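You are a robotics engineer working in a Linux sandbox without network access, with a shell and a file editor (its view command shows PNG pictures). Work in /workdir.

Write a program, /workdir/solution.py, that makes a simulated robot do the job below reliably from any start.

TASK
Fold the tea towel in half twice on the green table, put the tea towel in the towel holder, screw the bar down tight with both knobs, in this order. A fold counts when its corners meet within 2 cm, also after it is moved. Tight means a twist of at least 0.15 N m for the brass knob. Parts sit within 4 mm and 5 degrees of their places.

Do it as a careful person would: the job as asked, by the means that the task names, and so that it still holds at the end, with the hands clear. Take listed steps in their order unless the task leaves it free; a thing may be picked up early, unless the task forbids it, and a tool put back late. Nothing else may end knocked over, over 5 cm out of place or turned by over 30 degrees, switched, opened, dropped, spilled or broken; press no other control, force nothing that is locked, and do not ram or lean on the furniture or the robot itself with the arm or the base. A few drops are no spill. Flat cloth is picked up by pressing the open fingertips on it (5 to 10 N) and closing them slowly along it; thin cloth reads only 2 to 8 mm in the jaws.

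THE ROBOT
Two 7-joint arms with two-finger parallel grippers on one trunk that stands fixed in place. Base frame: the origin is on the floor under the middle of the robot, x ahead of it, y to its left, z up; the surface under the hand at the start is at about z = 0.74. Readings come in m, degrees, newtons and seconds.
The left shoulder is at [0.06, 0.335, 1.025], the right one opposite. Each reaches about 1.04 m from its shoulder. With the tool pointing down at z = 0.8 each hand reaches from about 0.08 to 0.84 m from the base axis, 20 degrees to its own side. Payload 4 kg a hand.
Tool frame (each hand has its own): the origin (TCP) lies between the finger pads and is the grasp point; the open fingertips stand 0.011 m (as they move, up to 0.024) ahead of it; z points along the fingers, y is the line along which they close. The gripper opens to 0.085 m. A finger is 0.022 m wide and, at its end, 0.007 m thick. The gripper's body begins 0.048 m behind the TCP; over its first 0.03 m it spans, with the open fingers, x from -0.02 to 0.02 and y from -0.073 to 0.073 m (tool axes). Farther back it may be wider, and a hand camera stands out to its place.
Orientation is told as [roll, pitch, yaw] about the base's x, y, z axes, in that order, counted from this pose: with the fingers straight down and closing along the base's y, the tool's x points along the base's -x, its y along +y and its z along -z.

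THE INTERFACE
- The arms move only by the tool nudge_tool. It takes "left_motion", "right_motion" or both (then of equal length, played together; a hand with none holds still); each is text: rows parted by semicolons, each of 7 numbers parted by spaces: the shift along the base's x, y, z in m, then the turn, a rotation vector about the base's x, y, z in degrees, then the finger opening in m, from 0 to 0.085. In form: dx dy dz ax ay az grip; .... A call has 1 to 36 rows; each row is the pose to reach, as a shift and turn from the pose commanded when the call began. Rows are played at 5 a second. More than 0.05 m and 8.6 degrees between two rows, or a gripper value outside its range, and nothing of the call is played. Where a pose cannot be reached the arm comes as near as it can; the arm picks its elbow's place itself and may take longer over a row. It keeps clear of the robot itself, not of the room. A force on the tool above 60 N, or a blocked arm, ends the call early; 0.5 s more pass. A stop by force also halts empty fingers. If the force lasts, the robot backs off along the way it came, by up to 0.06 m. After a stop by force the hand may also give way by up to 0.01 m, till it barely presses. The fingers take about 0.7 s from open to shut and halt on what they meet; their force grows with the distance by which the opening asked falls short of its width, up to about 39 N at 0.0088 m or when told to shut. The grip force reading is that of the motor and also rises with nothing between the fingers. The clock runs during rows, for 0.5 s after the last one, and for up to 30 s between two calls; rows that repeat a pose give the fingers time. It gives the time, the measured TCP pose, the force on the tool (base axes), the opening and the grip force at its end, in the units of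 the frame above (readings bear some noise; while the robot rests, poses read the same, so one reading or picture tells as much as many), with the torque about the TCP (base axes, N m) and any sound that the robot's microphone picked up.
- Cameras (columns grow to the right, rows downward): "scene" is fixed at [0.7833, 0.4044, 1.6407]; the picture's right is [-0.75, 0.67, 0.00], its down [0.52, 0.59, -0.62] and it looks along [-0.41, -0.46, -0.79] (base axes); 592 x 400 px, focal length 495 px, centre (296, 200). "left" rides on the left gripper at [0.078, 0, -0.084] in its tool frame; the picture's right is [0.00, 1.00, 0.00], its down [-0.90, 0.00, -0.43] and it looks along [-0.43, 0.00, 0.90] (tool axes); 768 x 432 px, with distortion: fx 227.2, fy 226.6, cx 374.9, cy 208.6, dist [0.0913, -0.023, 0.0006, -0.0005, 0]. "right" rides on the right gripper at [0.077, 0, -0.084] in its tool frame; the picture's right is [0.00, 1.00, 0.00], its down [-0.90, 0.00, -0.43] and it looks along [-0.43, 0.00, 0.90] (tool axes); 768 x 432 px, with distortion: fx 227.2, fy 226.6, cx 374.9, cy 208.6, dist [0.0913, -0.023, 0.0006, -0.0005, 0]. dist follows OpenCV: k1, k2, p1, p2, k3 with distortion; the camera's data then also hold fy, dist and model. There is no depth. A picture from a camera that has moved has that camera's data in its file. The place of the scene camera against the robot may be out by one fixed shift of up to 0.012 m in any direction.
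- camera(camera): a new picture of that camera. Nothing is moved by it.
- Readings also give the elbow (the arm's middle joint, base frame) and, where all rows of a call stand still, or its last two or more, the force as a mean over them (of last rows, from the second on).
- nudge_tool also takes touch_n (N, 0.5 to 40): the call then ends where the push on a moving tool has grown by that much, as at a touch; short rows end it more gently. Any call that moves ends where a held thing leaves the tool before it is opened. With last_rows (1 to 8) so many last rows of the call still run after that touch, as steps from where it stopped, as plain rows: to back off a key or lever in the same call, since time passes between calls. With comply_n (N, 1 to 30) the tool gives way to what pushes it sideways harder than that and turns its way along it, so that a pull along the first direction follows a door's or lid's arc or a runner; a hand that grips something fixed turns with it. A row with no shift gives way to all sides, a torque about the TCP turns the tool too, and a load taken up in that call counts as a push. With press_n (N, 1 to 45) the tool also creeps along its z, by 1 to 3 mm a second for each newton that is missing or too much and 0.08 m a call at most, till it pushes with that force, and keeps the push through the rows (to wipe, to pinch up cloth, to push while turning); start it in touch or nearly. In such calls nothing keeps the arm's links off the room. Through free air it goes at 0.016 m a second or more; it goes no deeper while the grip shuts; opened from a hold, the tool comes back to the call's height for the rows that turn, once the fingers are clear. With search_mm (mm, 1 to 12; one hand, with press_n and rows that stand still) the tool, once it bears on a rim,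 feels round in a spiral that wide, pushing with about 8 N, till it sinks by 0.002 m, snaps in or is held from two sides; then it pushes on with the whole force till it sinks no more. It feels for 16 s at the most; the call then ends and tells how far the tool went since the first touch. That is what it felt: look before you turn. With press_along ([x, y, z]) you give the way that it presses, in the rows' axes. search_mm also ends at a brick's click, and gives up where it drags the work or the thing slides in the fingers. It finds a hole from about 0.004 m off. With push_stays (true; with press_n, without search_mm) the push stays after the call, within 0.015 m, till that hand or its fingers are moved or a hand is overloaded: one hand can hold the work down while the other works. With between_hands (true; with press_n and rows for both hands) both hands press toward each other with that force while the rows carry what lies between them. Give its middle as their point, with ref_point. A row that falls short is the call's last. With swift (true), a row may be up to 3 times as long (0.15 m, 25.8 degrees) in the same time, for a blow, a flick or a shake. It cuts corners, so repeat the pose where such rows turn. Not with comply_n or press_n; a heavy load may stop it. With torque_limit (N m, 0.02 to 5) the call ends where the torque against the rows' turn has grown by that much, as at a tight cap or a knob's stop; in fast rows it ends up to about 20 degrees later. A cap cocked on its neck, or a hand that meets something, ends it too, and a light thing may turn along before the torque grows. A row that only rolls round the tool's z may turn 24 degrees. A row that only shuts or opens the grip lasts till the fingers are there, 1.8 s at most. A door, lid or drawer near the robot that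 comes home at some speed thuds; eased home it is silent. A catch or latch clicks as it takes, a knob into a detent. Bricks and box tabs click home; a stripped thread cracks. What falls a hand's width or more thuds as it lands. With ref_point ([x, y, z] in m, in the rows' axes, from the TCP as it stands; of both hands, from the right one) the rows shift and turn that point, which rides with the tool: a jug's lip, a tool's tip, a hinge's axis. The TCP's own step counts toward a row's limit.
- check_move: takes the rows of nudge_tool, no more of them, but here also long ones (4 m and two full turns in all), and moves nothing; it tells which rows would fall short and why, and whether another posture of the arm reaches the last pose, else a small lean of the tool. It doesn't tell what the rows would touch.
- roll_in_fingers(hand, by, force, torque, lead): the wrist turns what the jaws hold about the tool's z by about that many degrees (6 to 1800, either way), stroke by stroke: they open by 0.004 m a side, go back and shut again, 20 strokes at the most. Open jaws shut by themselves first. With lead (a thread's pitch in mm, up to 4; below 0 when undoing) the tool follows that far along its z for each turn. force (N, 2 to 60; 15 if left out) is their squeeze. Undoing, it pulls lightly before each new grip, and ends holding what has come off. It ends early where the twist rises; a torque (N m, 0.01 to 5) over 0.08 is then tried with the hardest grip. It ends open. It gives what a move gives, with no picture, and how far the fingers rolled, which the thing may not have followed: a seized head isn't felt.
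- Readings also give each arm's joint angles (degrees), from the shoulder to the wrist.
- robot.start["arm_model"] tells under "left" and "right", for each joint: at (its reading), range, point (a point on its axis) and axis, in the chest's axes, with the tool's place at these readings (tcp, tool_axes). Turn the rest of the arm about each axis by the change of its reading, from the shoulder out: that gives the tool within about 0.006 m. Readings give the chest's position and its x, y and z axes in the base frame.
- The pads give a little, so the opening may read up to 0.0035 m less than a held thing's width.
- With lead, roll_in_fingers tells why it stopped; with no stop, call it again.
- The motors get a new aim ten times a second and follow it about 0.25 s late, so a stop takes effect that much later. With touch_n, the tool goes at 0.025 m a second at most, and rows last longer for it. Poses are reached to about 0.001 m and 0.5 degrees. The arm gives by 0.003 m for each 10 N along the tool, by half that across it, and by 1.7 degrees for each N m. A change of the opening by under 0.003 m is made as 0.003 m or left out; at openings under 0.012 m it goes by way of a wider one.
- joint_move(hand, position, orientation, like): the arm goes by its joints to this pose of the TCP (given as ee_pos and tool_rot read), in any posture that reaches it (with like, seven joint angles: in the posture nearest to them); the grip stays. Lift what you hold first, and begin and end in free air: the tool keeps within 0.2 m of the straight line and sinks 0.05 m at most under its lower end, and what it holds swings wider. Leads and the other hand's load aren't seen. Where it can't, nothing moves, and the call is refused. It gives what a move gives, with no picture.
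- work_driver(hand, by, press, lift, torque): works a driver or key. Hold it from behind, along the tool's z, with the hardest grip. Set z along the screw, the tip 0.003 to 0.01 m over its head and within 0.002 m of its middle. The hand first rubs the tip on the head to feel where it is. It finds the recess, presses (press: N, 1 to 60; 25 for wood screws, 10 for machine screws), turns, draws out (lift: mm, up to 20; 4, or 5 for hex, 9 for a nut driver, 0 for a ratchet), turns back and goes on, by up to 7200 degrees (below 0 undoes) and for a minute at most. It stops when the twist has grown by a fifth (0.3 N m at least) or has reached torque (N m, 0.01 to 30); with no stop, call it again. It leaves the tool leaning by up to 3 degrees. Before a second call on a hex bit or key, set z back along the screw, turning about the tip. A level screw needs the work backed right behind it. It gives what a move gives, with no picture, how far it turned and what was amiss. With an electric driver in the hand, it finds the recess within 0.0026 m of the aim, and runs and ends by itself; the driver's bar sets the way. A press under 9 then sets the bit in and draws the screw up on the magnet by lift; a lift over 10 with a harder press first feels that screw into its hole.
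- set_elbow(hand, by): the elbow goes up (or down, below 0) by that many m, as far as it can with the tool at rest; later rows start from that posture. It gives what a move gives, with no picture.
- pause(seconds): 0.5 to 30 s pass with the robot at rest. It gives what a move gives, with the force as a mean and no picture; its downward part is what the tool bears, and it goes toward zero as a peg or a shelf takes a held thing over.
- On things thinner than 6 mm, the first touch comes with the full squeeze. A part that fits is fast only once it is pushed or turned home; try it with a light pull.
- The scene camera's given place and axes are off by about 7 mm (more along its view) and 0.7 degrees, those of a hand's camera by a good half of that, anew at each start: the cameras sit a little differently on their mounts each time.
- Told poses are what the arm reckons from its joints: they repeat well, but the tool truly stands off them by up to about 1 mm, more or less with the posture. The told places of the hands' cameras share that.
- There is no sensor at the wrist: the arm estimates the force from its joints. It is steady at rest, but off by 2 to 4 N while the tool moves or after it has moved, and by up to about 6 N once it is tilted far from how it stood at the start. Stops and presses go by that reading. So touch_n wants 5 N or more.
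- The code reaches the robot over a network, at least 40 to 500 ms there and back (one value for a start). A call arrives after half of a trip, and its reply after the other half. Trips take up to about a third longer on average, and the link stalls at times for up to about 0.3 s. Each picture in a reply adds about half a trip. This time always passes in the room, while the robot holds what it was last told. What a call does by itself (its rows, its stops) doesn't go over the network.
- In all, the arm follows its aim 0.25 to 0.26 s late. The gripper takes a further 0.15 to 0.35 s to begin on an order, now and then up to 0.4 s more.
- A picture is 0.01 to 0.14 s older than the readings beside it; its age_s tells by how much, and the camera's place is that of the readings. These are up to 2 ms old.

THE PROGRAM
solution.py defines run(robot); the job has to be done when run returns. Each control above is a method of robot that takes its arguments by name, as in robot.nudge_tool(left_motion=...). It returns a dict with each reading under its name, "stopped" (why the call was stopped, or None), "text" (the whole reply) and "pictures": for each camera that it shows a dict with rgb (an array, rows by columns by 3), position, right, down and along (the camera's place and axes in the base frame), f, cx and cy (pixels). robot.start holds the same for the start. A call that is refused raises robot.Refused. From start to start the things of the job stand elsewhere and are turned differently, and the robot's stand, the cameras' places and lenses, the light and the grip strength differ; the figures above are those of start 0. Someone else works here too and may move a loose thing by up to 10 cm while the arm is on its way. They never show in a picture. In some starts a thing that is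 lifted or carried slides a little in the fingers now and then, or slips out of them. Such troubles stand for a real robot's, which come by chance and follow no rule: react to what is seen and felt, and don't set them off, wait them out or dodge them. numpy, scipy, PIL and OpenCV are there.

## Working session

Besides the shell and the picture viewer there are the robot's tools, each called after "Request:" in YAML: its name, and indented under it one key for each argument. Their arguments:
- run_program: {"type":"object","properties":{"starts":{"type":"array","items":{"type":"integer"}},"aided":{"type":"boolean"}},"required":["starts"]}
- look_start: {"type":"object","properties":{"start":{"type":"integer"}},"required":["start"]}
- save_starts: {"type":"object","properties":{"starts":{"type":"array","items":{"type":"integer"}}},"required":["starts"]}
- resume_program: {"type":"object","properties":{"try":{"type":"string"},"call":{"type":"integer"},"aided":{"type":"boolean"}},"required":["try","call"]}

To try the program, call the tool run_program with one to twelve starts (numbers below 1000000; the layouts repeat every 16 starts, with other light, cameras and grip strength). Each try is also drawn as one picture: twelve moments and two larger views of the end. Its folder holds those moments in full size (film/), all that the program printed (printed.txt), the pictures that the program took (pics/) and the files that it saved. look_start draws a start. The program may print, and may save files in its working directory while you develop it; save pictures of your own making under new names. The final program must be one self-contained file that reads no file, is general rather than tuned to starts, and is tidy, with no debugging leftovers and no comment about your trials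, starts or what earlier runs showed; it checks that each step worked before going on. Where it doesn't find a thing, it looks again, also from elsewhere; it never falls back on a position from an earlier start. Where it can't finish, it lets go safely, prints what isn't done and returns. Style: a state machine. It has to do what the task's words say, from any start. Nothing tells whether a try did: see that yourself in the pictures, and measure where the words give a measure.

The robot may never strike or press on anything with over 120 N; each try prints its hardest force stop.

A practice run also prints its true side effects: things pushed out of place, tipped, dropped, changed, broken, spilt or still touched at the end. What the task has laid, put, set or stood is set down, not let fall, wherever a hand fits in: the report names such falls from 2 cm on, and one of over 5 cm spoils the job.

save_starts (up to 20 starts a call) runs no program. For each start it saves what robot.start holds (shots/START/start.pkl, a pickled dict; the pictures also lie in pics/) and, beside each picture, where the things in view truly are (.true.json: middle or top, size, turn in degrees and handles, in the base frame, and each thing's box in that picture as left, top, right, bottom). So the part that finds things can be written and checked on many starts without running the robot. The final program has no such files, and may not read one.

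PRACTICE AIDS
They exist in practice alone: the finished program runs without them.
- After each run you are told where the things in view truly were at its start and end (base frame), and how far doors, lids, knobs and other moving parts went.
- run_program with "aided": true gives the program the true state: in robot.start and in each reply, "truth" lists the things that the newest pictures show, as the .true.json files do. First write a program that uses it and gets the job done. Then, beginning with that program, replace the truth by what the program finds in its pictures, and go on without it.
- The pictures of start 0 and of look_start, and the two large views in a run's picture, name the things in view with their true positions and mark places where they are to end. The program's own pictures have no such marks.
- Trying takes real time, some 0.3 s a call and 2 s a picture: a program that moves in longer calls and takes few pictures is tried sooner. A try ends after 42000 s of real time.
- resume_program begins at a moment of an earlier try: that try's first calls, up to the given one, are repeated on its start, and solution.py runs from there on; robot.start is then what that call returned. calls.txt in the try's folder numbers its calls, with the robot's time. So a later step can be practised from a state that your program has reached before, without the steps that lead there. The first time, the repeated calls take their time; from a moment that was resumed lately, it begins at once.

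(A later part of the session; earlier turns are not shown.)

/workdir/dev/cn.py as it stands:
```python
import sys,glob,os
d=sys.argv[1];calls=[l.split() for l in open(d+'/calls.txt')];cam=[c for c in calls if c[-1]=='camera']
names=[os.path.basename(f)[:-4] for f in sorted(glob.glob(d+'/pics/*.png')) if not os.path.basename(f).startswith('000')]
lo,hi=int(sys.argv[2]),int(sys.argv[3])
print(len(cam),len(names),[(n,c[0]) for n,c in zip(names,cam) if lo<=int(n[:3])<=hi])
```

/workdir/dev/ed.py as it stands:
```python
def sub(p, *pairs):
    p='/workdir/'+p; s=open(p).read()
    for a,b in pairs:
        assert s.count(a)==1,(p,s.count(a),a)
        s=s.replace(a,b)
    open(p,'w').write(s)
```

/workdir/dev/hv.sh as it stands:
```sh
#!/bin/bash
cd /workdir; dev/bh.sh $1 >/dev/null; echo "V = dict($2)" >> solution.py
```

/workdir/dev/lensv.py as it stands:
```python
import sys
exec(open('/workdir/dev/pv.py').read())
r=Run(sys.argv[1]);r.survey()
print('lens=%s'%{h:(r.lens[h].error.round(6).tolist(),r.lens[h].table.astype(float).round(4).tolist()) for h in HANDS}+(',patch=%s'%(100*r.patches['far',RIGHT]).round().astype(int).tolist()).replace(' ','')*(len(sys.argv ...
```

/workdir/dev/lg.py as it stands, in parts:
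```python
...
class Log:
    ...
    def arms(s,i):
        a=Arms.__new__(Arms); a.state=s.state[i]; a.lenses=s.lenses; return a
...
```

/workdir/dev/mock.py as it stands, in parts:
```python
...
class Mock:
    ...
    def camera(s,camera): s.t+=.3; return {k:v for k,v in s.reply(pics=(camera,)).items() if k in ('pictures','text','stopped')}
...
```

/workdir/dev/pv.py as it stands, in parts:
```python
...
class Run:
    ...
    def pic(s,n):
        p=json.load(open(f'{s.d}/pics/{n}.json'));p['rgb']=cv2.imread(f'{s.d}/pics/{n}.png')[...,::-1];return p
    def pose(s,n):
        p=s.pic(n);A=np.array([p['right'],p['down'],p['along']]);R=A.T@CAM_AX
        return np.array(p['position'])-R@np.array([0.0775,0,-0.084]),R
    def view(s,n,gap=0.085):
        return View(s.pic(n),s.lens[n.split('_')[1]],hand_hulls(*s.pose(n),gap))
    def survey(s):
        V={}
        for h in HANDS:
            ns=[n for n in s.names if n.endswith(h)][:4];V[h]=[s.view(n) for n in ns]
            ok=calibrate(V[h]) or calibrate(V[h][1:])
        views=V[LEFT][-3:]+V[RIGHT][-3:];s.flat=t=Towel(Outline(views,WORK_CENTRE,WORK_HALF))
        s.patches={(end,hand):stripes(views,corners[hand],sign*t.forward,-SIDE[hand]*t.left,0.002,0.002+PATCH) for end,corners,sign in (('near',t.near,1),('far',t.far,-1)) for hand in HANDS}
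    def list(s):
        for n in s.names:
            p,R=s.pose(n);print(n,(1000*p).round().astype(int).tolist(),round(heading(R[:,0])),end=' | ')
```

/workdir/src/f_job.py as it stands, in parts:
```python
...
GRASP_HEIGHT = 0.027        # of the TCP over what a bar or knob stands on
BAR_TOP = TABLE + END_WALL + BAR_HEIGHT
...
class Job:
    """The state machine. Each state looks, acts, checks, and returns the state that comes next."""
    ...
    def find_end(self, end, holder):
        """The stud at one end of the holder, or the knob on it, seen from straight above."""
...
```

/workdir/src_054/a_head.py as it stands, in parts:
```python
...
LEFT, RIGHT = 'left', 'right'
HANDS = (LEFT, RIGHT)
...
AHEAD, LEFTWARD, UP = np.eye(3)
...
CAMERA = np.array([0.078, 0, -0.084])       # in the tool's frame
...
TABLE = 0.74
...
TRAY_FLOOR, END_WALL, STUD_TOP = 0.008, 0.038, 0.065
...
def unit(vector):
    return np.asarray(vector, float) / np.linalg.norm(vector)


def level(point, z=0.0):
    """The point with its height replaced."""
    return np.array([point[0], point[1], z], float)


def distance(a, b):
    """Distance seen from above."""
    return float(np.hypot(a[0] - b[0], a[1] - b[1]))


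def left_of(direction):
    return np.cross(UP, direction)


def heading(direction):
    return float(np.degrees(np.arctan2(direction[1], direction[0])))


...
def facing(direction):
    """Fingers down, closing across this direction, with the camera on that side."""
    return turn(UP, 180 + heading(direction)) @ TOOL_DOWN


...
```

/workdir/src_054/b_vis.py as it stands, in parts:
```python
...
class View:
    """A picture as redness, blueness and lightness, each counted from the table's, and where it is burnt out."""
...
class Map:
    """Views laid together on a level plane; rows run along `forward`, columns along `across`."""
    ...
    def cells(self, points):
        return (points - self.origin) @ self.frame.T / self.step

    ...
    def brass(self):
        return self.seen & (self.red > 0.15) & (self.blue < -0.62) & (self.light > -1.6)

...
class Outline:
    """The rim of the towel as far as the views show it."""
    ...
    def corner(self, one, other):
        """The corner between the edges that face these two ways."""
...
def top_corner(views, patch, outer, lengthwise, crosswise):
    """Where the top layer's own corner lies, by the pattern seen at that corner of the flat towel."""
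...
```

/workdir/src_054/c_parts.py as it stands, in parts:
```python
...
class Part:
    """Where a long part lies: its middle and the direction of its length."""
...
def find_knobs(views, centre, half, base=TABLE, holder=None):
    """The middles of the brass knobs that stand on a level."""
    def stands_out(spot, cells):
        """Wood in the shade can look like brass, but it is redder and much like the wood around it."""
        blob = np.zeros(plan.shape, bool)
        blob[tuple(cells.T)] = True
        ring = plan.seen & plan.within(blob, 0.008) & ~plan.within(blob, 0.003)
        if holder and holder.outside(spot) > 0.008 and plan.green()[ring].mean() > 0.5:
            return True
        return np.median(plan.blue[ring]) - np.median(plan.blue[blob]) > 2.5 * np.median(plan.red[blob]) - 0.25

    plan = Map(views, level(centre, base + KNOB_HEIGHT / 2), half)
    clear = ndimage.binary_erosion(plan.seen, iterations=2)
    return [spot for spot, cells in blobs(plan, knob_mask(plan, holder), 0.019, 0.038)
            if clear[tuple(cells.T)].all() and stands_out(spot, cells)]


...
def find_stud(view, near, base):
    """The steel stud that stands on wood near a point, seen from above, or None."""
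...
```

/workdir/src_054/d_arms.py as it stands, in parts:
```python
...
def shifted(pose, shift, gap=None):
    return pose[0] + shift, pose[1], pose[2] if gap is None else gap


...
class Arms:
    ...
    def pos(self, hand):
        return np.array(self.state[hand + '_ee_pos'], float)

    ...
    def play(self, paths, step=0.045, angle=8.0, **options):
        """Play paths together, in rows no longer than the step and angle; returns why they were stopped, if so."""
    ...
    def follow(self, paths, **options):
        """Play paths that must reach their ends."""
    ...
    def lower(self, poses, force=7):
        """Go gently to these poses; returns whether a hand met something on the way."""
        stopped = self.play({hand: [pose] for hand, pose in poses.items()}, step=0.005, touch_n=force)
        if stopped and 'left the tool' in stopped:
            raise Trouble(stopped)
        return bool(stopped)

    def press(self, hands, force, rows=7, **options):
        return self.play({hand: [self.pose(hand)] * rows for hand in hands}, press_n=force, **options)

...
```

View /workdir/dev/m.png

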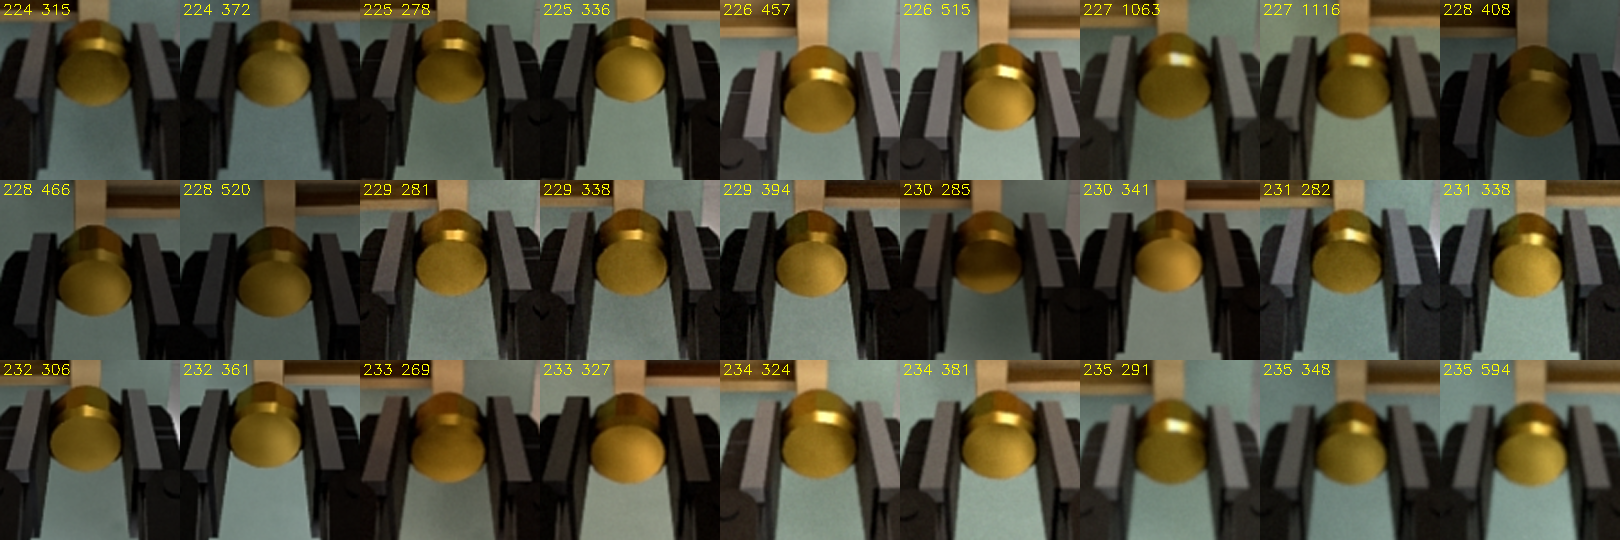

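```bash
cd /workdir; cat > dev/k4.py <<'E'
exec(open('dev/pv.py').read())
import sys
for d in sorted(glob.glob(sys.argv[1])):
    r=Run(d); r.survey(); prev=None
    calls=[l.split() for l in open(d+'/calls.txt')];cam=[c for c in calls if c[-1]=='camera']
    names=[n for n in r.names if not n.startswith('000')]
    for n,c in zip(names,cam):
        if not n.endswith('right'): continue
        p,R=r.pose(n)
        if prev is not None and prev[2]<0.80 and abs(p[2]-0.856)<0.003 and abs(heading(R[:,0])+90)<3 and int(n.split('_')[0])>200:
            v=r.view(n,.022); near=level(p-CAMERA[0]*LEFTWARD,TABLE)
            s=find_stud(v,near,BAR_TOP); i=int(c[0])
            ts=[float(x[1]) for x in calls[i-1:i+5]]
            print(d[-3:],n,'call',i,'stud',None if s is None else (1000*s[:2]).round(1),np.diff(ts).round(1),[x[-1][0] for x in calls[i:i+5]],'grasp',(1000*prev[:2]).round(0))
        prev=p
E
python3 dev/k4.py 'runs/058_*' > /tmp/a.txt & python3 dev/k4.py 'runs/054_*' > /tmp/b.txt; wait; cat /tmp/b.txt /tmp/a.txt | sed "s/\['n', 'n', 'n', 'r', 'n'\]//"
```

```text
212 271_right call 235 stud [ 372.9 -263.8] [ 1.8  1.3  4.2 60.3 72.4] ['n', 'n', 'n', 'r', 'r'] grasp [ 726. -110.]
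212 332_right call 291 stud [ 657.5 -264. ] [ 1.7  1.3  4.5 60.1 71. ] ['n', 'n', 'n', 'r', 'r'] grasp [ 754. -248.]
213 298_right call 258 stud [ 371.5 -265. ] [ 1.9  1.5 61.1 70.6 50.6] ['n', 'n', 'r', 'r', 'r'] grasp [ 757. -149.]
213 355_right call 310 stud [ 656.4 -265.3] [ 1.9  1.8 60.8 59.9 65.7] ['n', 'n', 'r', 'r', 'r'] grasp [ 718. -229.]
214 323_right call 283 stud [ 373.5 -262.1] [ 1.9  1.4  4.5 60.4 72.4] ['n', 'n', 'n', 'r', 'r'] grasp [ 759. -148.]
214 379_right call 335 stud [ 658.1 -262.9] [ 1.7  1.5  4.7 59.4 71.4] ['n', 'n', 'n', 'r', 'r'] grasp [ 766. -225.]
215 278_right call 242 stud [ 372.9 -264.2] [ 1.7  1.4 60.9 71.3 49.5] ['n', 'n', 'r', 'r', 'r'] grasp [696. -98.]
215 334_right call 294 stud [ 657.6 -264.4] [ 1.6  1.2  4.5 59.9 71.3] ['n', 'n', 'n', 'r', 'r'] grasp [ 714. -163.]
216 423_right call 377 stud [ 372.9 -265.1] [ 1.7  1.5 61.3 71.3 71.3] ['n', 'n', 'r', 'r', 'r'] grasp [621. -79.]
216 478_right call 428 stud [ 657.6 -265.4] [ 1.7  1.7 60.9 59.2 68.8] ['n', 'n', 'r', 'r', 'r'] grasp [ 700. -248.]
217 288_right call 249 stud [ 372.8 -264.3] [ 1.8  1.4  4.8 61.6 72.3] ['n', 'n', 'n', 'r', 'r'] grasp [ 698. -125.]
217 375_right call 330 stud [ 657.5 -264.7] [ 1.8  1.4  2.4 60.5 71.2] ['n', 'n', 'n', 'r', 'r'] grasp [ 748. -188.]
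218 297_right call 258 stud [ 372.9 -263.4] [ 2.6  1.5  4.9 60.9 71.6] ['n', 'n', 'n', 'r', 'r'] grasp [ 736. -151.]
218 355_right call 311 stud [ 657.9 -263.5] [ 1.8  1.5  4.  60.5 71.5] ['n', 'n', 'n', 'r', 'r'] grasp [ 732. -213.]
219 330_right call 288 stud [ 373.4 -265.7] [ 2.2  1.8 61.1 70.5 49.7] ['n', 'n', 'r', 'r', 'r'] grasp [ 703. -132.]
220 289_right call 252 stud [ 373.  -265.4] [ 1.7  1.2  4.7 61.5 59.6] ['n', 'n', 'n', 'r', 'r'] grasp [ 730. -155.]
220 346_right call 305 stud [ 657.3 -264.7] [ 1.7  1.4  2.9 61.6 59.5] ['n', 'n', 'n', 'r', 'r'] grasp [ 771. -227.]
221 283_right call 244 stud [ 372.2 -264.2] [ 2.   1.5  5.7 61.  71.9] ['n', 'n', 'n', 'r', 'r'] grasp [ 759. -137.]
221 341_right call 297 stud [ 657.4 -263.7] [ 2.   1.7 13.8  1.3  1.3] ['n', 'n', 'n', 'p', 'n'] grasp [ 705. -206.]
221 396_right call 350 stud [ 654.2 -274.8] [ 2.   1.7 60.8 71.5 52.9] ['n', 'n', 'r', 'r', 'r'] grasp [ 727. -263.]
222 292_right call 256 stud [ 373.5 -264.9] [ 1.7  1.4 61.4 72.  51. ] ['n', 'n', 'r', 'r', 'r'] grasp [ 717. -171.]
222 348_right call 308 stud [ 658.4 -265.3] [ 1.7  1.2 17.4 60.6 71.3] ['n', 'n', 'n', 'r', 'r'] grasp [ 761. -169.]
223 330_right call 290 stud [ 372.7 -264.6] [ 2.   1.6 61.2 59.5 70.8] ['n', 'n', 'r', 'r', 'r'] grasp [ 707. -192.]
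223 386_right call 342 stud [ 657.5 -264.9] [ 1.8  1.6 60.4 72.  62.5] ['n', 'n', 'r', 'r', 'r'] grasp [ 736. -235.]
224 315_right call 277 stud [ 373.2 -264.5] [ 1.8  1.5  7.6 60.1 72.3] ['n', 'n', 'n', 'r', 'r'] grasp [ 719. -122.]
224 372_right call 329 stud [ 658.8 -264.9] [ 1.9  1.5  2.4 59.8 70.8] ['n', 'n', 'n', 'r', 'r'] grasp [ 750. -181.]
225 278_right call 243 stud [ 371.7 -264. ] [ 1.6  1.2  6.5 60.7 71.8] ['n', 'n', 'n', 'r', 'r'] grasp [ 743. -155.]
225 336_right call 296 stud [ 656.7 -263.7] [ 1.7  1.5 59.5 71.6 53.6] ['n', 'n', 'r', 'r', 'r'] grasp [ 714. -248.]
226 457_right call 411 stud [ 371.9 -263.8] [ 1.8  1.3  6.6 61.7 71.7] ['n', 'n', 'n', 'r', 'r'] grasp [617. -73.]
226 515_right call 464 stud [ 656.3 -264.9] [ 1.9  1.5 60.2 71.4 54.4] ['n', 'n', 'r', 'r', 'r'] grasp [ 771. -171.]
227 1063_right call 1004 stud [ 372.7 -264.5] [ 1.7  1.5 62.2 71.9 63.8] ['n', 'n', 'r', 'r', 'r'] grasp [626. -74.]
227 1116_right call 1055 stud [ 657.2 -264.3] [ 1.6  1.5 60.6 71.6 58.8] ['n', 'n', 'r', 'r', 'r'] grasp [ 740. -265.]
228 408_right call 366 stud [ 371.7 -263.3] [ 1.8  1.2 17.6 60.8 71.7] ['n', 'n', 'n', 'r', 'r'] grasp [ 725. -110.]
228 466_right call 419 stud [ 659.  -264.8] [1.6 1.4 8.7 1.1 1. ] ['n', 'n', 'n', 'p', 'n'] grasp [ 752. -249.]
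228 520_right call 471 stud [ 669.7 -253.4] [ 1.7  1.3  4.4 60.  70.7] ['n', 'n', 'n', 'r', 'r'] grasp [ 740. -266.]
229 281_right call 245 stud [ 373.1 -263.2] [ 1.7  1.3 17.5  1.1  1.2] ['n', 'n', 'n', 'p', 'n'] grasp [ 760. -146.]
229 338_right call 299 stud [ 364.9 -257.3] [ 1.7  1.5 61.1 71.7 62.7] ['n', 'n', 'r', 'r', 'r'] grasp [ 722. -226.]
229 394_right call 350 stud [ 649.9 -264.3] [ 1.7  1.3  4.4 60.  71.7] ['n', 'n', 'n', 'r', 'r'] grasp [ 742. -322.]
230 285_right call 245 stud [ 373.  -265.5] [ 2.2  1.6  6.8 61.6 73.5] ['n', 'n', 'n', 'r', 'r'] grasp [ 758. -151.]
230 341_right call 297 stud [ 657.9 -265.9] [ 3.   1.9 59.7 72.2 52.6] ['n', 'n', 'r', 'r', 'r'] grasp [ 766. -227.]
231 282_right call 242 stud [ 374.5 -264. ] [ 2.   1.7  4.7 61.4 71.5] ['n', 'n', 'n', 'r', 'r'] grasp [696. -98.]
231 338_right call 294 stud [ 658.7 -264.9] [ 2.1  1.5  4.5 59.7 72.3] ['n', 'n', 'n', 'r', 'r'] grasp [ 714. -163.]
232 306_right call 268 stud [ 371.4 -266.1] [ 1.7  1.7 61.8 71.4 51.9] ['n', 'n', 'r', 'r', 'r'] grasp [661. -87.]
232 361_right call 319 stud [ 656.1 -266.2] [ 1.7  1.4  3.8 61.7 59.2] ['n', 'n', 'n', 'r', 'r'] grasp [ 699. -249.]
233 269_right call 233 stud [ 372.6 -264. ] [ 1.7  1.3  4.4 62.1 60.2] ['n', 'n', 'n', 'r', 'r'] grasp [ 696. -125.]
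233 327_right call 286 stud [ 657.6 -263.6] [ 1.7  1.3  4.4 59.8 71.2] ['n', 'n', 'n', 'r', 'r'] grasp [ 703. -259.]
234 324_right call 285 stud [ 371.8 -264.7] [ 1.6  1.1  5.2 60.1 71.4] ['n', 'n', 'n', 'r', 'r'] grasp [ 732. -153.]
234 381_right call 338 stud [ 656.8 -264.6] [ 1.7  1.6 60.1 71.6 52.4] ['n', 'n', 'r', 'r', 'r'] grasp [ 730. -218.]
235 291_right call 251 stud [ 372.2 -263.8] [ 2.1  1.7 60.6 71.2 49.5] ['n', 'n', 'r', 'r', 'r'] grasp [ 701. -128.]
235 348_right call 303 stud [ 656.4 -263.4] [ 2.2  1.4 17.5  1.3  2.1] ['n', 'n', 'n', 'p', 'n'] grasp [ 726. -226.]
235 594_right call 540 stud [ 656.9 -263.7] [ 2.   1.6  4.3 62.2 72.9] ['n', 'n', 'n', 'r', 'r'] grasp [621. -74.]
```

```bash
cd /workdir; python3 - <<'E'
exec(open('/workdir/dev/ed.py').read())
sub('src/c_parts.py',
("""            if clear[tuple(cells.T)].all() and stands_out(spot, cells)]""",
"""            if clear[tuple(cells.T)].all() and plan.brass()[tuple(cells.T)].mean() > 0.07 and stands_out(spot, cells)]"""))
E
cat dev/rh.py | head -50; cat > dev/h11.py <<'E'
def experiment(arms, R):
    R.start = dict(R.start); R.start['pictures'] = {h: R.camera(camera=h)['pictures'][h] for h in HANDS}
    job = Job(R); arms = job.arms
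    for h in HANDS: arms.lenses[h].error, arms.lenses[h].table = map(np.array, V['lens'][h])
    arms.asked = dict.fromkeys(HANDS, 0.0)
    job.steps_done = 4; job.holder = Part(np.array([.373, -.265, 0]), np.array([.657, -.265, 0])); end = V['end']
    stud = job.find_end(end, job.holder); print('stud', (1000 * stud).round(1))
    top = TABLE + STUD_TOP + GRASP_HEIGHT
    def tell(w): print(w, (1000 * (arms.pos(RIGHT) - level(stud, top))).round(1), np.round(arms.state['right_ft_force'], 1), np.round(arms.state['left_ft_force'], 1), round(arms.state['time_s'], 1))
    above = level(stud, top + 0.006), facing(-LEFTWARD), 0.0
    arms.follow({RIGHT: [shifted(above, 0.012 * UP), above, above]}, step=0.03); tell('above')
    for dx, dy in V['grid']:
        over = shifted(above, np.array([dx, dy, -3]) / 1000)
        arms.play({RIGHT: [(level(arms.pos(RIGHT), over[0][2]), *over[1:]), over, over]})
        arms.play({RIGHT: [shifted(over, -0.012 * UP)]}, step=0.005, touch_n=5); tell(f'poke {dx} {dy}')
    arms.play({RIGHT: [(level(arms.pos(RIGHT), above[0][2]), *above[1:]), above, above]})
    arms.lower({RIGHT: shifted(above, -0.02 * UP)}, force=5); tell('low')
    arms.press([RIGHT], 8, search_mm=6); tell('search'); print(arms.state['text'][:900])
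E
dev/hv.sh h11.py "$(python3 dev/lensv.py runs/058_start229),end=-1,grid=[(x,y) for y in (-3,-2,-1,0,1) for x in (-2,-1,0,1,2)]"
```

```text
# ================= resumed experiments (development only)
import os, time, traceback, itertools
class Rec:
    def __init__(s, robot): s.r, s.Refused, s.start, s.c, s.ims = robot, robot.Refused, robot.start, None, []; s.keep(robot.start)
    def keep(s, o):
        T = o.get('truth'); T = T['things'] if isinstance(T, dict) else T or []
        for t in T:
            if t['name'] == 'tea towel': s.c = np.array(t['own_corners']); s.top = t['top_z']
        s.o = o
    def __getattr__(s, name):
        def call(**kw):
            o = getattr(s.r, name)(**kw); s.keep(o); [print('  NOTE', ln[:200]) for ln in o['text'].split('\n') if 'short' in ln or 'stopped' in ln]; return o
        return call
    def say(s, tag, arms=None, hand=LEFT):
        c = s.c; print(tag, '' if arms is None else 'tip%s g%.1f' % ((1000 * arms.tip(hand)).round().astype(int).tolist(), 1000 * arms.gap(hand)), 'c1', (1000 * c[1]).round().astype(int).tolist(), str((1000 * (c[[2, 3, 0]] - c[1])).round().astype(int).tolist()).replace(' ', ''), 'max', round(1000 * max(np.linalg.norm(a - b) for a, b in itertools.combinations(c, 2))))
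    def snap(s, tag, hand=LEFT, box=(230, 130, 520, 400), k=1.5):
        p = (s.o.get('pictures') or {}).get(hand) or s.camera(camera=hand)['pictures'][hand]
        im = cv2.resize(p['rgb'][box[1]:box[3], box[0]:box[2]], None, fx=k, fy=k, interpolation=cv2.INTER_CUBIC).copy()
        cv2.putText(im, tag, (4, 16), 0, .55, (255, 255, 0), 2); s.ims.append(im)
    def save(s, cols=4):
        if not s.ims: return
        ims = s.ims + [0 * s.ims[0]] * (-len(s.ims) % cols)
        cv2.imwrite('m.png', np.vstack([np.hstack(ims[i:i + cols]) for i in range(0, len(ims), cols)])[..., ::-1])
def run(robot):
    R = Rec(robot); arms = Arms(R); t0 = time.time()
    try: experiment(arms, R)
    except Exception: print(traceback.format_exc())
    R.save(); print('real %.0f' % (time.time() - t0))
```

Request:
resume_program:
  try: "058_start229"
  call: 245

```text
start 229: the program ran to its end; ended at 511 s after 59 calls; force stops 0; side effects: towel holder is still touched; towel knob0 is still touched; picture: runs/059_start229/film.png
truly, at the start (base frame, m): tea towel middle [0.585, 0.08, 0.741], its own corners [[0.802, -0.074, 0.741], [0.804, 0.237, 0.741], [0.366, 0.238, 0.741], [0.367, -0.077, 0.742]], 99% lying open; green table top [0.675, 0.29, 0.74], turned 90.0 degrees; towel holder top [0.515, -0.265, 0.748], turned -180.0 degrees; holder bar middle [0.515, -0.109, 0.748], turned -176.0 degrees; brass knob middle [0.759, -0.148, 0.749], turned 118.0 degrees; brass knob middle [0.72, -0.228, 0.749], turned 94.0 degrees; towel holder middle [0.515, -0.265, 0.772], turned -180.0 degrees
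truly, at the end (base frame, m): tea towel middle [0.515, -0.26, 0.752], its own corners [[0.611, -0.186, 0.754], [0.605, -0.177, 0.749], [0.607, -0.175, 0.75], [0.609, -0.176, 0.753]], 26% lying open; towel holder top [0.516, -0.265, 0.748], turned 179.0 degrees; holder bar middle [0.517, -0.264, 0.786], turned 179.0 degrees; brass knob middle [0.374, -0.263, 0.809], turned 19.0 degrees; brass knob middle [0.72, -0.228, 0.749], turned 94.0 degrees; towel holder middle [0.516, -0.265, 0.772], turned 179.0 degrees
s was asked; the commanded pose now lies on the row's line, as far along as the tool got
poke 2 0 [ 1.  -0.  -7.2] [-1.2  0.3 -1.3] [-3.2  4.1 12.2] 489.7
  NOTE stopped in row 3 (right hand): the force on the tool changed by as much as was asked; the commanded pose now lies on the row's line, as far along as the tool got
poke -2 1 [-1.1  0.8 -2. ] [-1.   0.5  0.2] [-3.2  3.5 11.7] 492.1
  NOTE stopped in row 3 (right hand): the force on the tool changed by as much as was asked; the commanded pose now lies on the row's line, as far along as the tool got
poke -1 1 [-1.   1.3 -2.3] [ 0.2  1.  -0.6] [-3.2  3.5 11.7] 494.5
  NOTE stopped in row 3 (right hand): the force on the tool changed by as much as was asked; the commanded pose now lies on the row's line, as far along as the tool got
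poke 0 1 [ 1.   0.6 -6.7] [-0.1  0.1 -0.9] [-2.8  3.5 11.3] 497.1
poke 1 1 [ 0.8  0.3 -7.3] [-1.9  0.3  3.2] [-3.1  3.6 11.7] 499.5
  NOTE stopped in row 3 (right hand): the force on the tool changed by as much as was asked; the commanded pose now lies on the row's line, as far along as the tool got
poke 2 1 [ 1.2  0.4 -6.9] [-1.   0.2 -3.6] [-2.5  3.3 11.2] 502.1
  NOTE stopped in row 4 (right hand): the force on the tool changed by as much as was asked; the commanded pose now lies on the row's line, as far along as the tool got
low [ 0.4  0.4 -4.8] [-1.  -0.8 -0.4] [-2.8  3.2 11.7] 504.7
  NOTE stopped in row 7 (right hand): it sank and bears again, or is held from two sides; the commanded pose is now the measured one
search [ 0.6 -0.2 -6.9] [-1.   1.4 -2.8] [-2.8  3.1 11.6] 510.9
time_s: 510.9
left_ee_pos: [0.6516, -0.1734, 0.8026]
left_tool_rot: [13.8, 14.8, -177.9]
left_ft_force: [-2.8, 3.1, 11.6]
left_mean force: [-2.54, 2.9, 11.53]
left_still pressing with: 12
left_wrist_torque: [0.15, 0.15, -0.06]
left_finger_gap: 0.0
left_gripper_force: 20.3
left_joint angles: [39.3, 64.1, -2.3, 47.5, 1.9, 48.3, -41.3]
left_elbow: [0.3561, 0.094, 1.208]
right_ee_pos: [0.3738, -0.2635, 0.8251]
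right_tool_rot: [-0.3, -0.6, 90.7]
right_ft_force: [-1.0, 1.4, -2.8]
right_mean force: [-1.35, 0.67, 7.0]
right_wrist_torque: [-0.1, -0.06, 0.19]
right_finger_gap: 0.0229
right_gripper_force: 22.6
right_joint angles: [30.8, 24.7, 25.5, 128.5, -21.9, 30.5, -77.6]
right_elbow: [0.216, -0.2439, 1.4061]
right joints allow a turn about the tool's z of: [150.0, -350.0]
the right tool went since the first touch: [-0.0001, -0.0007, 0.0001]
chest position: [-0.0003, -0.0, 1.025]
chest axes: [[1
real 576
```

```bash
cd /workdir; grep -v NOTE runs/059_start229/printed.txt | head -32 | cut -c1-90
```

```text
stud [ 373.2 -263.3  799.5]
above [-0.6 -1.   5.2] [ 0.   1.1 -2.1] [-4.3  5.4 12. ] 439.2
poke -2 -3 [-1.9 -2.4 -0.7] [-0.7 -0.9 -1.6] [-4.4  5.4 11.8] 441.5
poke -1 -3 [-0.1 -2.4 -6.5] [-0.2  0.7 -0.9] [-4.2  5.  11.7] 444.1
poke 0 -3 [ 0.2 -2.9 -6.7] [-2.   1.2 -1.5] [-3.7  4.5 11.1] 446.8
poke 1 -3 [ 0.5 -2.9 -6.6] [-2.1  0.2 -1.4] [-3.7  4.4 12.1] 449.4
poke 2 -3 [ 2.  -3.1 -1.9] [-1.8  1.7  0.9] [-3.8  4.7 12.3] 451.8
poke -2 -2 [-2.3 -1.9 -1.6] [-0.9  0.  -0.4] [-3.5  4.4 12.1] 454.3
poke -1 -2 [-0.2 -2.2 -1.6] [-0.6  0.5 -1.2] [-3.4  4.4 12. ] 456.6
poke 0 -2 [ 0.5 -2.4 -4.8] [-1.4  0.8 -1. ] [-3.3  4.3 11.6] 459.3
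poke 1 -2 [ 0.8 -2.5 -7. ] [-2.3  1.8 -1.6] [-3.2  4.4 11.9] 461.9
poke 2 -2 [ 1.  -2.5 -4.8] [-1.  -0.3 -2.7] [-2.9  3.9 11.8] 464.5
poke -2 -1 [-0.8 -0.  -1.9] [-0.1  0.4 -2.3] [-2.5  3.6 11.4] 466.9
poke -1 -1 [-1.  -1.1 -2.3] [-1.2  0.3 -1.8] [-2.6  3.7 11.4] 469.3
poke 0 -1 [-0.2 -0.8 -2.1] [-1.7  0.4 -1.2] [-2.6  3.5 11.4] 471.8
poke 1 -1 [ 1.  -1.  -7.3] [-0.9 -0.3 -0.2] [-2.4  3.6 11.3] 474.4
poke 2 -1 [ 1.9 -1.  -3.1] [-1.6 -0.4 -2. ] [-2.6  3.3 12. ] 477.1
poke -2 0 [-2.1 -0.  -1.8] [-1.6  0.8 -1.8] [-2.   2.9 11.2] 479.5
poke -1 0 [-0.4  0.3 -2.4] [-1.2  1.6 -0.3] [-2.2  3.  11.2] 481.9
poke 0 0 [-0.8  0.2 -2.5] [-0.4  1.1 -0.2] [-2.1  2.9 11.3] 484.4
poke 1 0 [ 1.3 -0.6 -7.5] [-0.8 -0.3 -1.7] [-2.1  2.9 11.1] 487.0
poke 2 0 [ 1.  -0.  -7.2] [-1.2  0.3 -1.3] [-3.2  4.1 12.2] 489.7
poke -2 1 [-1.1  0.8 -2. ] [-1.   0.5  0.2] [-3.2  3.5 11.7] 492.1
poke -1 1 [-1.   1.3 -2.3] [ 0.2  1.  -0.6] [-3.2  3.5 11.7] 494.5
poke 0 1 [ 1.   0.6 -6.7] [-0.1  0.1 -0.9] [-2.8  3.5 11.3] 497.1
poke 1 1 [ 0.8  0.3 -7.3] [-1.9  0.3  3.2] [-3.1  3.6 11.7] 499.5
poke 2 1 [ 1.2  0.4 -6.9] [-1.   0.2 -3.6] [-2.5  3.3 11.2] 502.1
low [ 0.4  0.4 -4.8] [-1.  -0.8 -0.4] [-2.8  3.2 11.7] 504.7
search [ 0.6 -0.2 -6.9] [-1.   1.4 -2.8] [-2.8  3.1 11.6] 510.9
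time_s: 510.9
left_ee_pos: [0.6516, -0.1734, 0.8026]
left_tool_rot: [13.8, 14.8, -177.9]
```

```bash
cd /workdir; python3 - <<'E'
exec(open('dev/pv.py').read())
r=Run('runs/058_start224'); r.names=[n for n in r.names if 100<=int(n[:3])<=240]; r.list()
E
echo; python3 dev/cn.py runs/058_start224 100 240; cat dev/mont.py; cat dev/crop.py
```

```text
102_left [564, -30, 825] 1 | 104_right [396, -36, 825] 1 | 113_left [600, -14, 801] 1 | 116_left [598, 24, 884] 1 | 118_right [437, 18, 889] 1 | 128_left [579, 182, 950] 90 | 129_right [581, -61, 951] -90 | 134_left [533, 163, 861] 0 | 143_left [533, 163, 860] 0 | 147_right [532, -240, 961] -90 | 150_right [366, -188, 856] -90 | 154_right [650, -186, 856] -90 | 158_right [433, 20, 830] 0 | 169_left [487, 31, 980] 0 | 174_left [486, -103, 982] 0 | 182_right [531, -241, 962] -90 | 185_right [367, -187, 856] -90 | 189_right [650, -188, 855] -90 | 193_right [509, -264, 931] 0 | 196_right [515, -191, 861] 2 | 205_right [514, -192, 861] 2 | 214_right [515, -192, 861] 2 | 222_right [514, -192, 860] 2 | 231_right [515, -192, 860] 2 | 235_right [530, -242, 961] -90 | 238_right [367, -187, 857] -90 | 
70 70 [('102_left', '83'), ('104_right', '85'), ('113_left', '92'), ('116_left', '95'), ('118_right', '97'), ('128_left', '105'), ('129_right', '106'), ('134_left', '110'), ('143_left', '118'), ('147_right', '122'), ('150_right', '125'), ('154_right', '128'), ('158_right', '132'), ('169_left', '141'), ('174_left', '146'), ('182_right', '153'), ('185_right', '156'), ('189_right', '159'), ('193_right', '163'), ('196_right', '166'), ('205_right', '174'), ('214_right', '182'), ('222_right', '190'), ('231_right', '198'), ('235_right', '202'), ('238_right', '205')]
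import sys,cv2,numpy as np
# mont.py DIR cols scale name...
d=sys.argv[1];cols=int(sys.argv[2]);s=float(sys.argv[3]);ims=[]
for n in sys.argv[4:]:
    im=cv2.imread(f'{d}/pics/{n}.png');im=cv2.resize(im,(int(768*s),int(432*s)),interpolation=cv2.INTER_AREA)
    cv2.putText(im,n,(5,18),0,0.6,(0,255,255),2);ims.append(im)
while len(ims)%cols: ims.append(np.zeros_like(ims[0]))
cv2.imwrite('/workdir/dev/m.png',np.vstack([np.hstack(ims[i:i+cols]) for i in range(0,len(ims),cols)]))
import sys
from PIL import Image, ImageDraw
# usage: crop.py out cols scale l t r b files...
out,cols,sc=sys.argv[1],int(sys.argv[2]),float(sys.argv[3]); box=tuple(map(int,sys.argv[4:8])); fs=sys.argv[8:]
ims=[Image.open(f).convert('RGB').crop(box) for f in fs]
w,h=int(ims[0].width*sc),int(ims[0].height*sc); rows=(len(ims)+cols-1)//cols
M=Image.new('RGB',(cols*w,rows*h))
for i,(im,f) in enumerate(zip(ims,fs)):
    im=im.resize((w,h),Image.LANCZOS)
    ImageDraw.Draw(im).text((3,3),'/'.join(f.split('/')[-3::2]),fill=(0,0,255))
    M.paste(im,((i%cols)*w,(i//cols)*h))
M.save(out)
```

```bash
cd /workdir; P=runs/058_start224/pics; python3 dev/crop.py dev/m.png 4 1.15 200 10 550 330 $P/143_left.png $P/158_right.png $P/174_left.png $P/193_right.png $P/196_right.png $P/205_right.png $P/214_right.png $P/231_right.png
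```

```text
(no output)
```

View /workdir/dev/m.png

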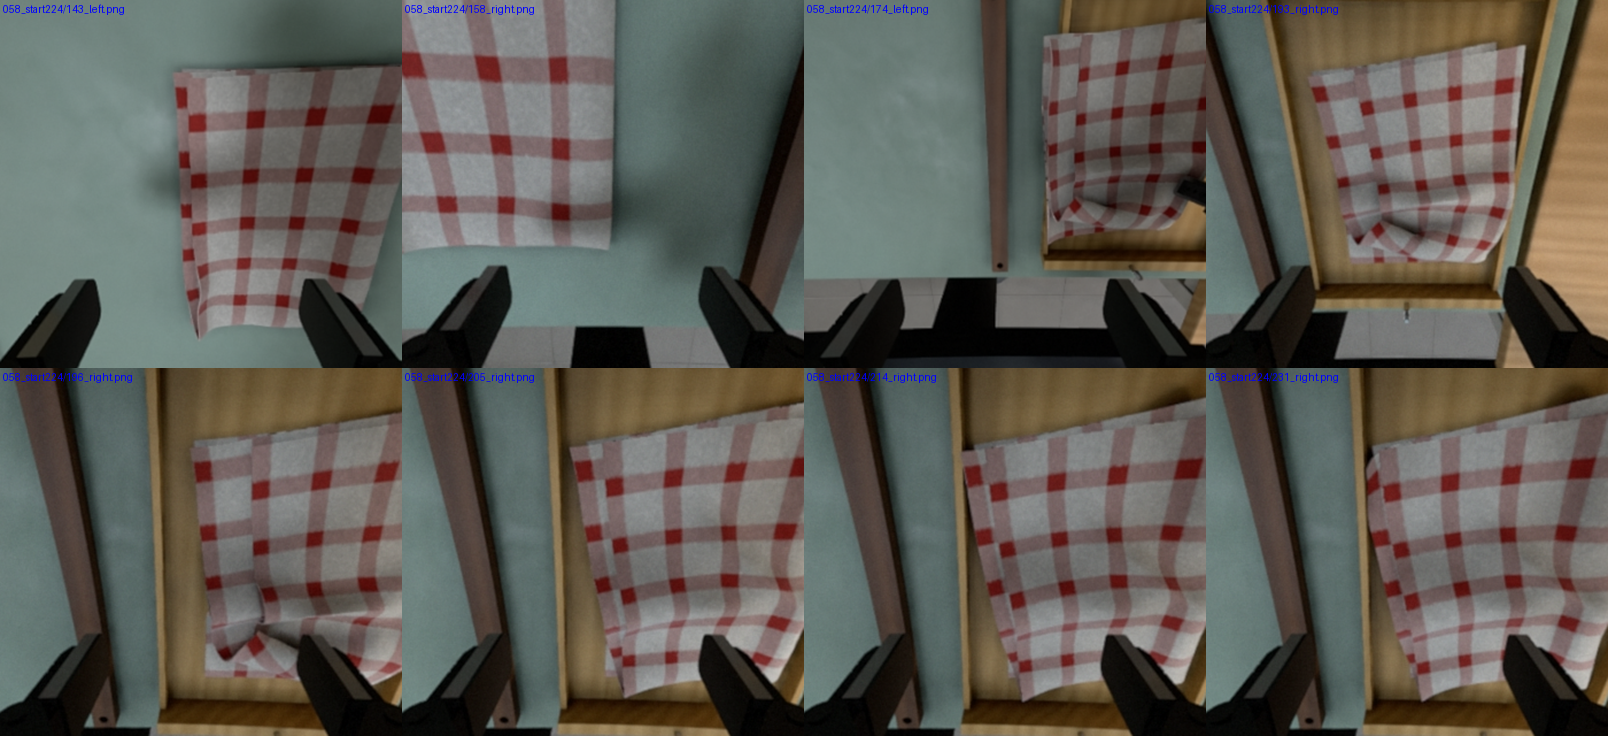

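```bash
cd /workdir; cat > dev/k5.py <<'E'
exec(open('dev/pv.py').read())
import sys
for d in sorted(glob.glob(sys.argv[1])):
    r=Run(d); seq=[]
    for n in r.names:
        if not n.endswith('right'): continue
        p,R=r.pose(n); cam=p+R@CAMERA
        if abs(p[2]-.861)<.003 and abs(heading(R[:,0]))<25 and -.24<cam[1]<-.15 and .55<cam[0]<.65: seq.append(n)
    if len(seq)<3: continue
    r.survey(); out=[]
    for n in seq:
        p,R=r.pose(n); f=unit(level(R[:,0])); o=left_of(f); c=level(p+R@CAMERA+.012*(f+o),TABLE+.01); v=[r.view(n)]
        try:
            outer=Outline(v,c-.04*(f+o)+.002*UP,(.13,.13),True).corner(f,o); top=top_corner(v,r.patches['far',RIGHT],outer+.003*UP,-f,-o)
            out.append('o%s t%s %d'%((1000*outer[:2]).round().astype(int).tolist(),(1000*top[:2]).round().astype(int).tolist(),1000*distance(top,outer)))
        except Trouble as e: out.append(str(e))
    print(d[-3:],' | '.join(out))
E
python3 dev/k5.py 'runs/058_*' > /tmp/a.txt & python3 dev/k5.py 'runs/054_*' > /tmp/b.txt; wait; python3 dev/k5.py 'runs/046_*'; cat /tmp/b.txt /tmp/a.txt
```

```text
206 o[615, -181] t[618, -221] 40 | o[636, -182] t[635, -226] 44 | o[644, -183] t[613, -223] 50 | o[649, -184] t[637, -186] 11
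210 o[599, -180] t[595, -200] 21 | o[600, -179] t[597, -192] 12 | o[600, -179] t[596, -189] 10
213 o[593, -176] t[586, -201] 25 | o[593, -165] t[594, -185] 20 | o[592, -162] t[589, -171] 9 | o[593, -163] t[589, -171] 8
214 o[617, -179] t[612, -191] 13 | o[618, -178] t[616, -187] 9 | o[618, -179] t[615, -187] 9
217 o[599, -181] t[585, -210] 32 | o[602, -169] t[599, -190] 21 | o[601, -167] t[600, -178] 11 | o[601, -167] t[601, -178] 11
218 o[609, -179] t[610, -197] 18 | o[608, -175] t[609, -185] 11 | o[608, -174] t[610, -185] 11
223 o[604, -180] t[584, -208] 34 | o[604, -172] t[603, -189] 17 | o[603, -172] t[604, -182] 9 | o[604, -172] t[603, -181] 9
224 o[604, -181] t[602, -219] 38 | o[601, -168] t[603, -188] 20 | o[600, -162] t[600, -176] 14 | o[599, -157] t[600, -169] 13 | o[601, -163] t[599, -170] 7
225 o[596, -172] t[591, -190] 18 | o[596, -171] t[597, -180] 8 | o[596, -171] t[597, -180] 9
226 o[601, -176] t[595, -201] 25 | o[601, -161] t[598, -182] 20 | o[601, -160] t[599, -172] 12 | o[601, -160] t[599, -171] 10 | o[601, -161] t[599, -171] 10
228 o[604, -175] t[599, -199] 24 | o[605, -171] t[602, -184] 12 | o[604, -170] t[603, -178] 8 | o[604, -170] t[603, -178] 8
235 o[594, -175] t[580, -201] 29 | o[594, -173] t[589, -189] 16 | o[594, -170] t[592, -180] 9 | o[593, -170] t[592, -181] 10
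```

```bash
cd /workdir; cat > dev/k6.py <<'E'
exec(open('dev/pv.py').read())
import sys
rows=[]
for d in sys.argv[1:]:
    r=Run('runs/'+d); r.survey(); t=[]
    ns=[n for n in r.names if n.endswith('left') and abs(r.pose(n)[0][2]-.98)<.006 and int(n.split('_')[0])>100][:2]
    for n,cy in zip(ns,(-.06,-.2)):
        v=View(r.pic(n),r.lens[LEFT],[]); pl=Map([v],np.array([.51,cy,TABLE+.02]),(.14,.14),step=.0011)
        im=np.clip(np.dstack([pl.light+pl.blue,pl.light,pl.light+pl.red]),-3,1); im=np.ascontiguousarray((np.clip(np.exp(im)*0.62,0,1)*255).astype(np.uint8)[::-1,::-1])
        cv2.putText(im,d[-3:]+' '+n[:3],(2,14),0,.5,(0,255,255),1); t.append(im)
    rows.append(np.vstack(t))
cv2.imwrite('dev/m.png',np.hstack(rows))
E
python3 dev/k6.py 058_start224 054_start217 054_start223 058_start226 058_start230 058_start231
```

```text
(no output)
```

View /workdir/dev/m.png

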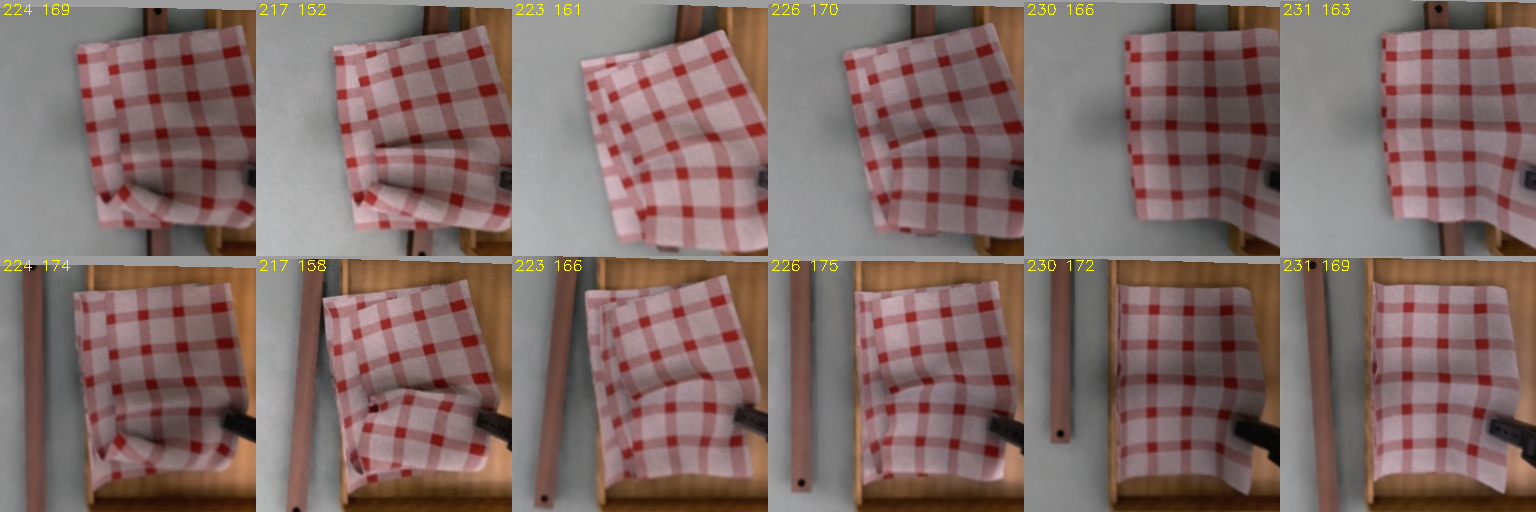

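```bash
cd /workdir; ls -lt --time-style=+%H:%M dev/h*.py | awk '{print $6,$7}' | tr '\n' ' '; echo; for r in 03[4-9] 04[0-5] 04[7-9] 050; do for d in runs/${r}_*; do [ -f $d/printed.txt ] && echo "== $d $(tail -1 $d/solution.py | sed 's/lens={.*})//; s/patch=\[\[.*\]\]//' | cut -c1-130)"; done; done 2>/dev/null | head -40; cat dev/h6.py | head -40
```

```text
23:07 dev/h11.py 19:17 dev/h10.py 15:19 dev/h9.py 15:00 dev/h8.py 12:48 dev/h7.py 12:15 dev/h6.py 11:49 dev/h5.py 09:33 dev/h4.py 08:39 dev/h3.py 08:13 dev/h2.py 05:34 dev/h1.py 
== runs/034_start4     arms.move({RIGHT: shifted(arms.pose(RIGHT), -0.1 * lf)}, step=0.015); R.say('drag', arms, RIGHT)
== runs/035_start5     arms.move({RIGHT: shifted(arms.pose(RIGHT), -0.1 * lf)}, step=0.015); R.say('drag', arms, RIGHT)
== runs/036_start4     arms.move({RIGHT: shifted(arms.pose(RIGHT), -0.1 * lf)}, step=0.015); R.say('drag', arms, RIGHT)
== runs/037_start5     arms.move({RIGHT: shifted(arms.pose(RIGHT), -0.1 * lf)}, step=0.015); R.say('drag', arms, RIGHT)
== runs/038_start4     arms.move({RIGHT: shifted(arms.pose(RIGHT), -0.1 * lf)}, step=0.015); R.say('drag', arms, RIGHT)
== runs/039_start4 V = dict(t=0.0035,f=10,d=0.03)
== runs/040_start4 V = dict(t=0.0035,f=18,d=0.03)
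== runs/041_start4 V = dict(t=0.005,f=10,d=0.03)
== runs/042_start4 V = dict(t=0.005,f=10,d=0.023)
== runs/043_start4 V = dict(t=0.005,f=10,d=0.017,lean=25)
== runs/044_start4 V = dict(more=0.008,z=0.018,tilt=20,steps=(0.008,0.016,0.024,0.032))
== runs/045_start5 V = dict(more=0.008,z=0.018,tilt=20,steps=(0.008,0.016,0.024,0.032))
== runs/047_start206 V = dict(dx=-0.03)
== runs/048_start204 V = dict(pats=[(0.012,3),(0.025,6)])
== runs/049_start211 V = dict()
== runs/050_start211 V = dict(lens={'left': ([0.00013, -0.001654, -0.006138, -0.007563, -0.000407, 0.001572], [-0.1217, -0.0929, 5.03]), 'right': ([0.0
def experiment(arms, R):
    fw = unit(level(arms.rot(RIGHT)[:, 0])); lf = left_of(fw); rot = facing(fw); print(V)
    eye = arms.pose(RIGHT); B = dict(hand=RIGHT, box=(280, 60, 560, 320))
    arms.look(RIGHT); R.say('start', arms, RIGHT)
    def side(tag):
        c = level(R.c[0], TABLE + .012)
        arms.travel({RIGHT: (c + np.array([.0, -.075, .075]), lean(facing(-LEFTWARD), -LEFTWARD, 25), WIDE)}); arms.look(RIGHT); R.snap(tag, hand=RIGHT, box=(240, 130, 520, 390)); R.say(tag, arms, RIGHT)
    side('before')
    for inset, force in V['pats']:
        spot = level(R.c[0] - inset * (fw + lf), TABLE + .014)
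        arms.travel({RIGHT: tip_pose(spot + 0.03 * UP, rot)})
        arms.move({RIGHT: tip_pose(spot, rot)}, step=0.012)
        arms.press([RIGHT], force, rows=5); R.say('pressed', arms, RIGHT)
        pose = arms.pose(RIGHT)
        arms.play({RIGHT: [shifted(pose, z * UP) for z in (0.005, 0.015, 0.035)]}); R.say('up', arms, RIGHT)
        side('pat %.3f' % inset)
```

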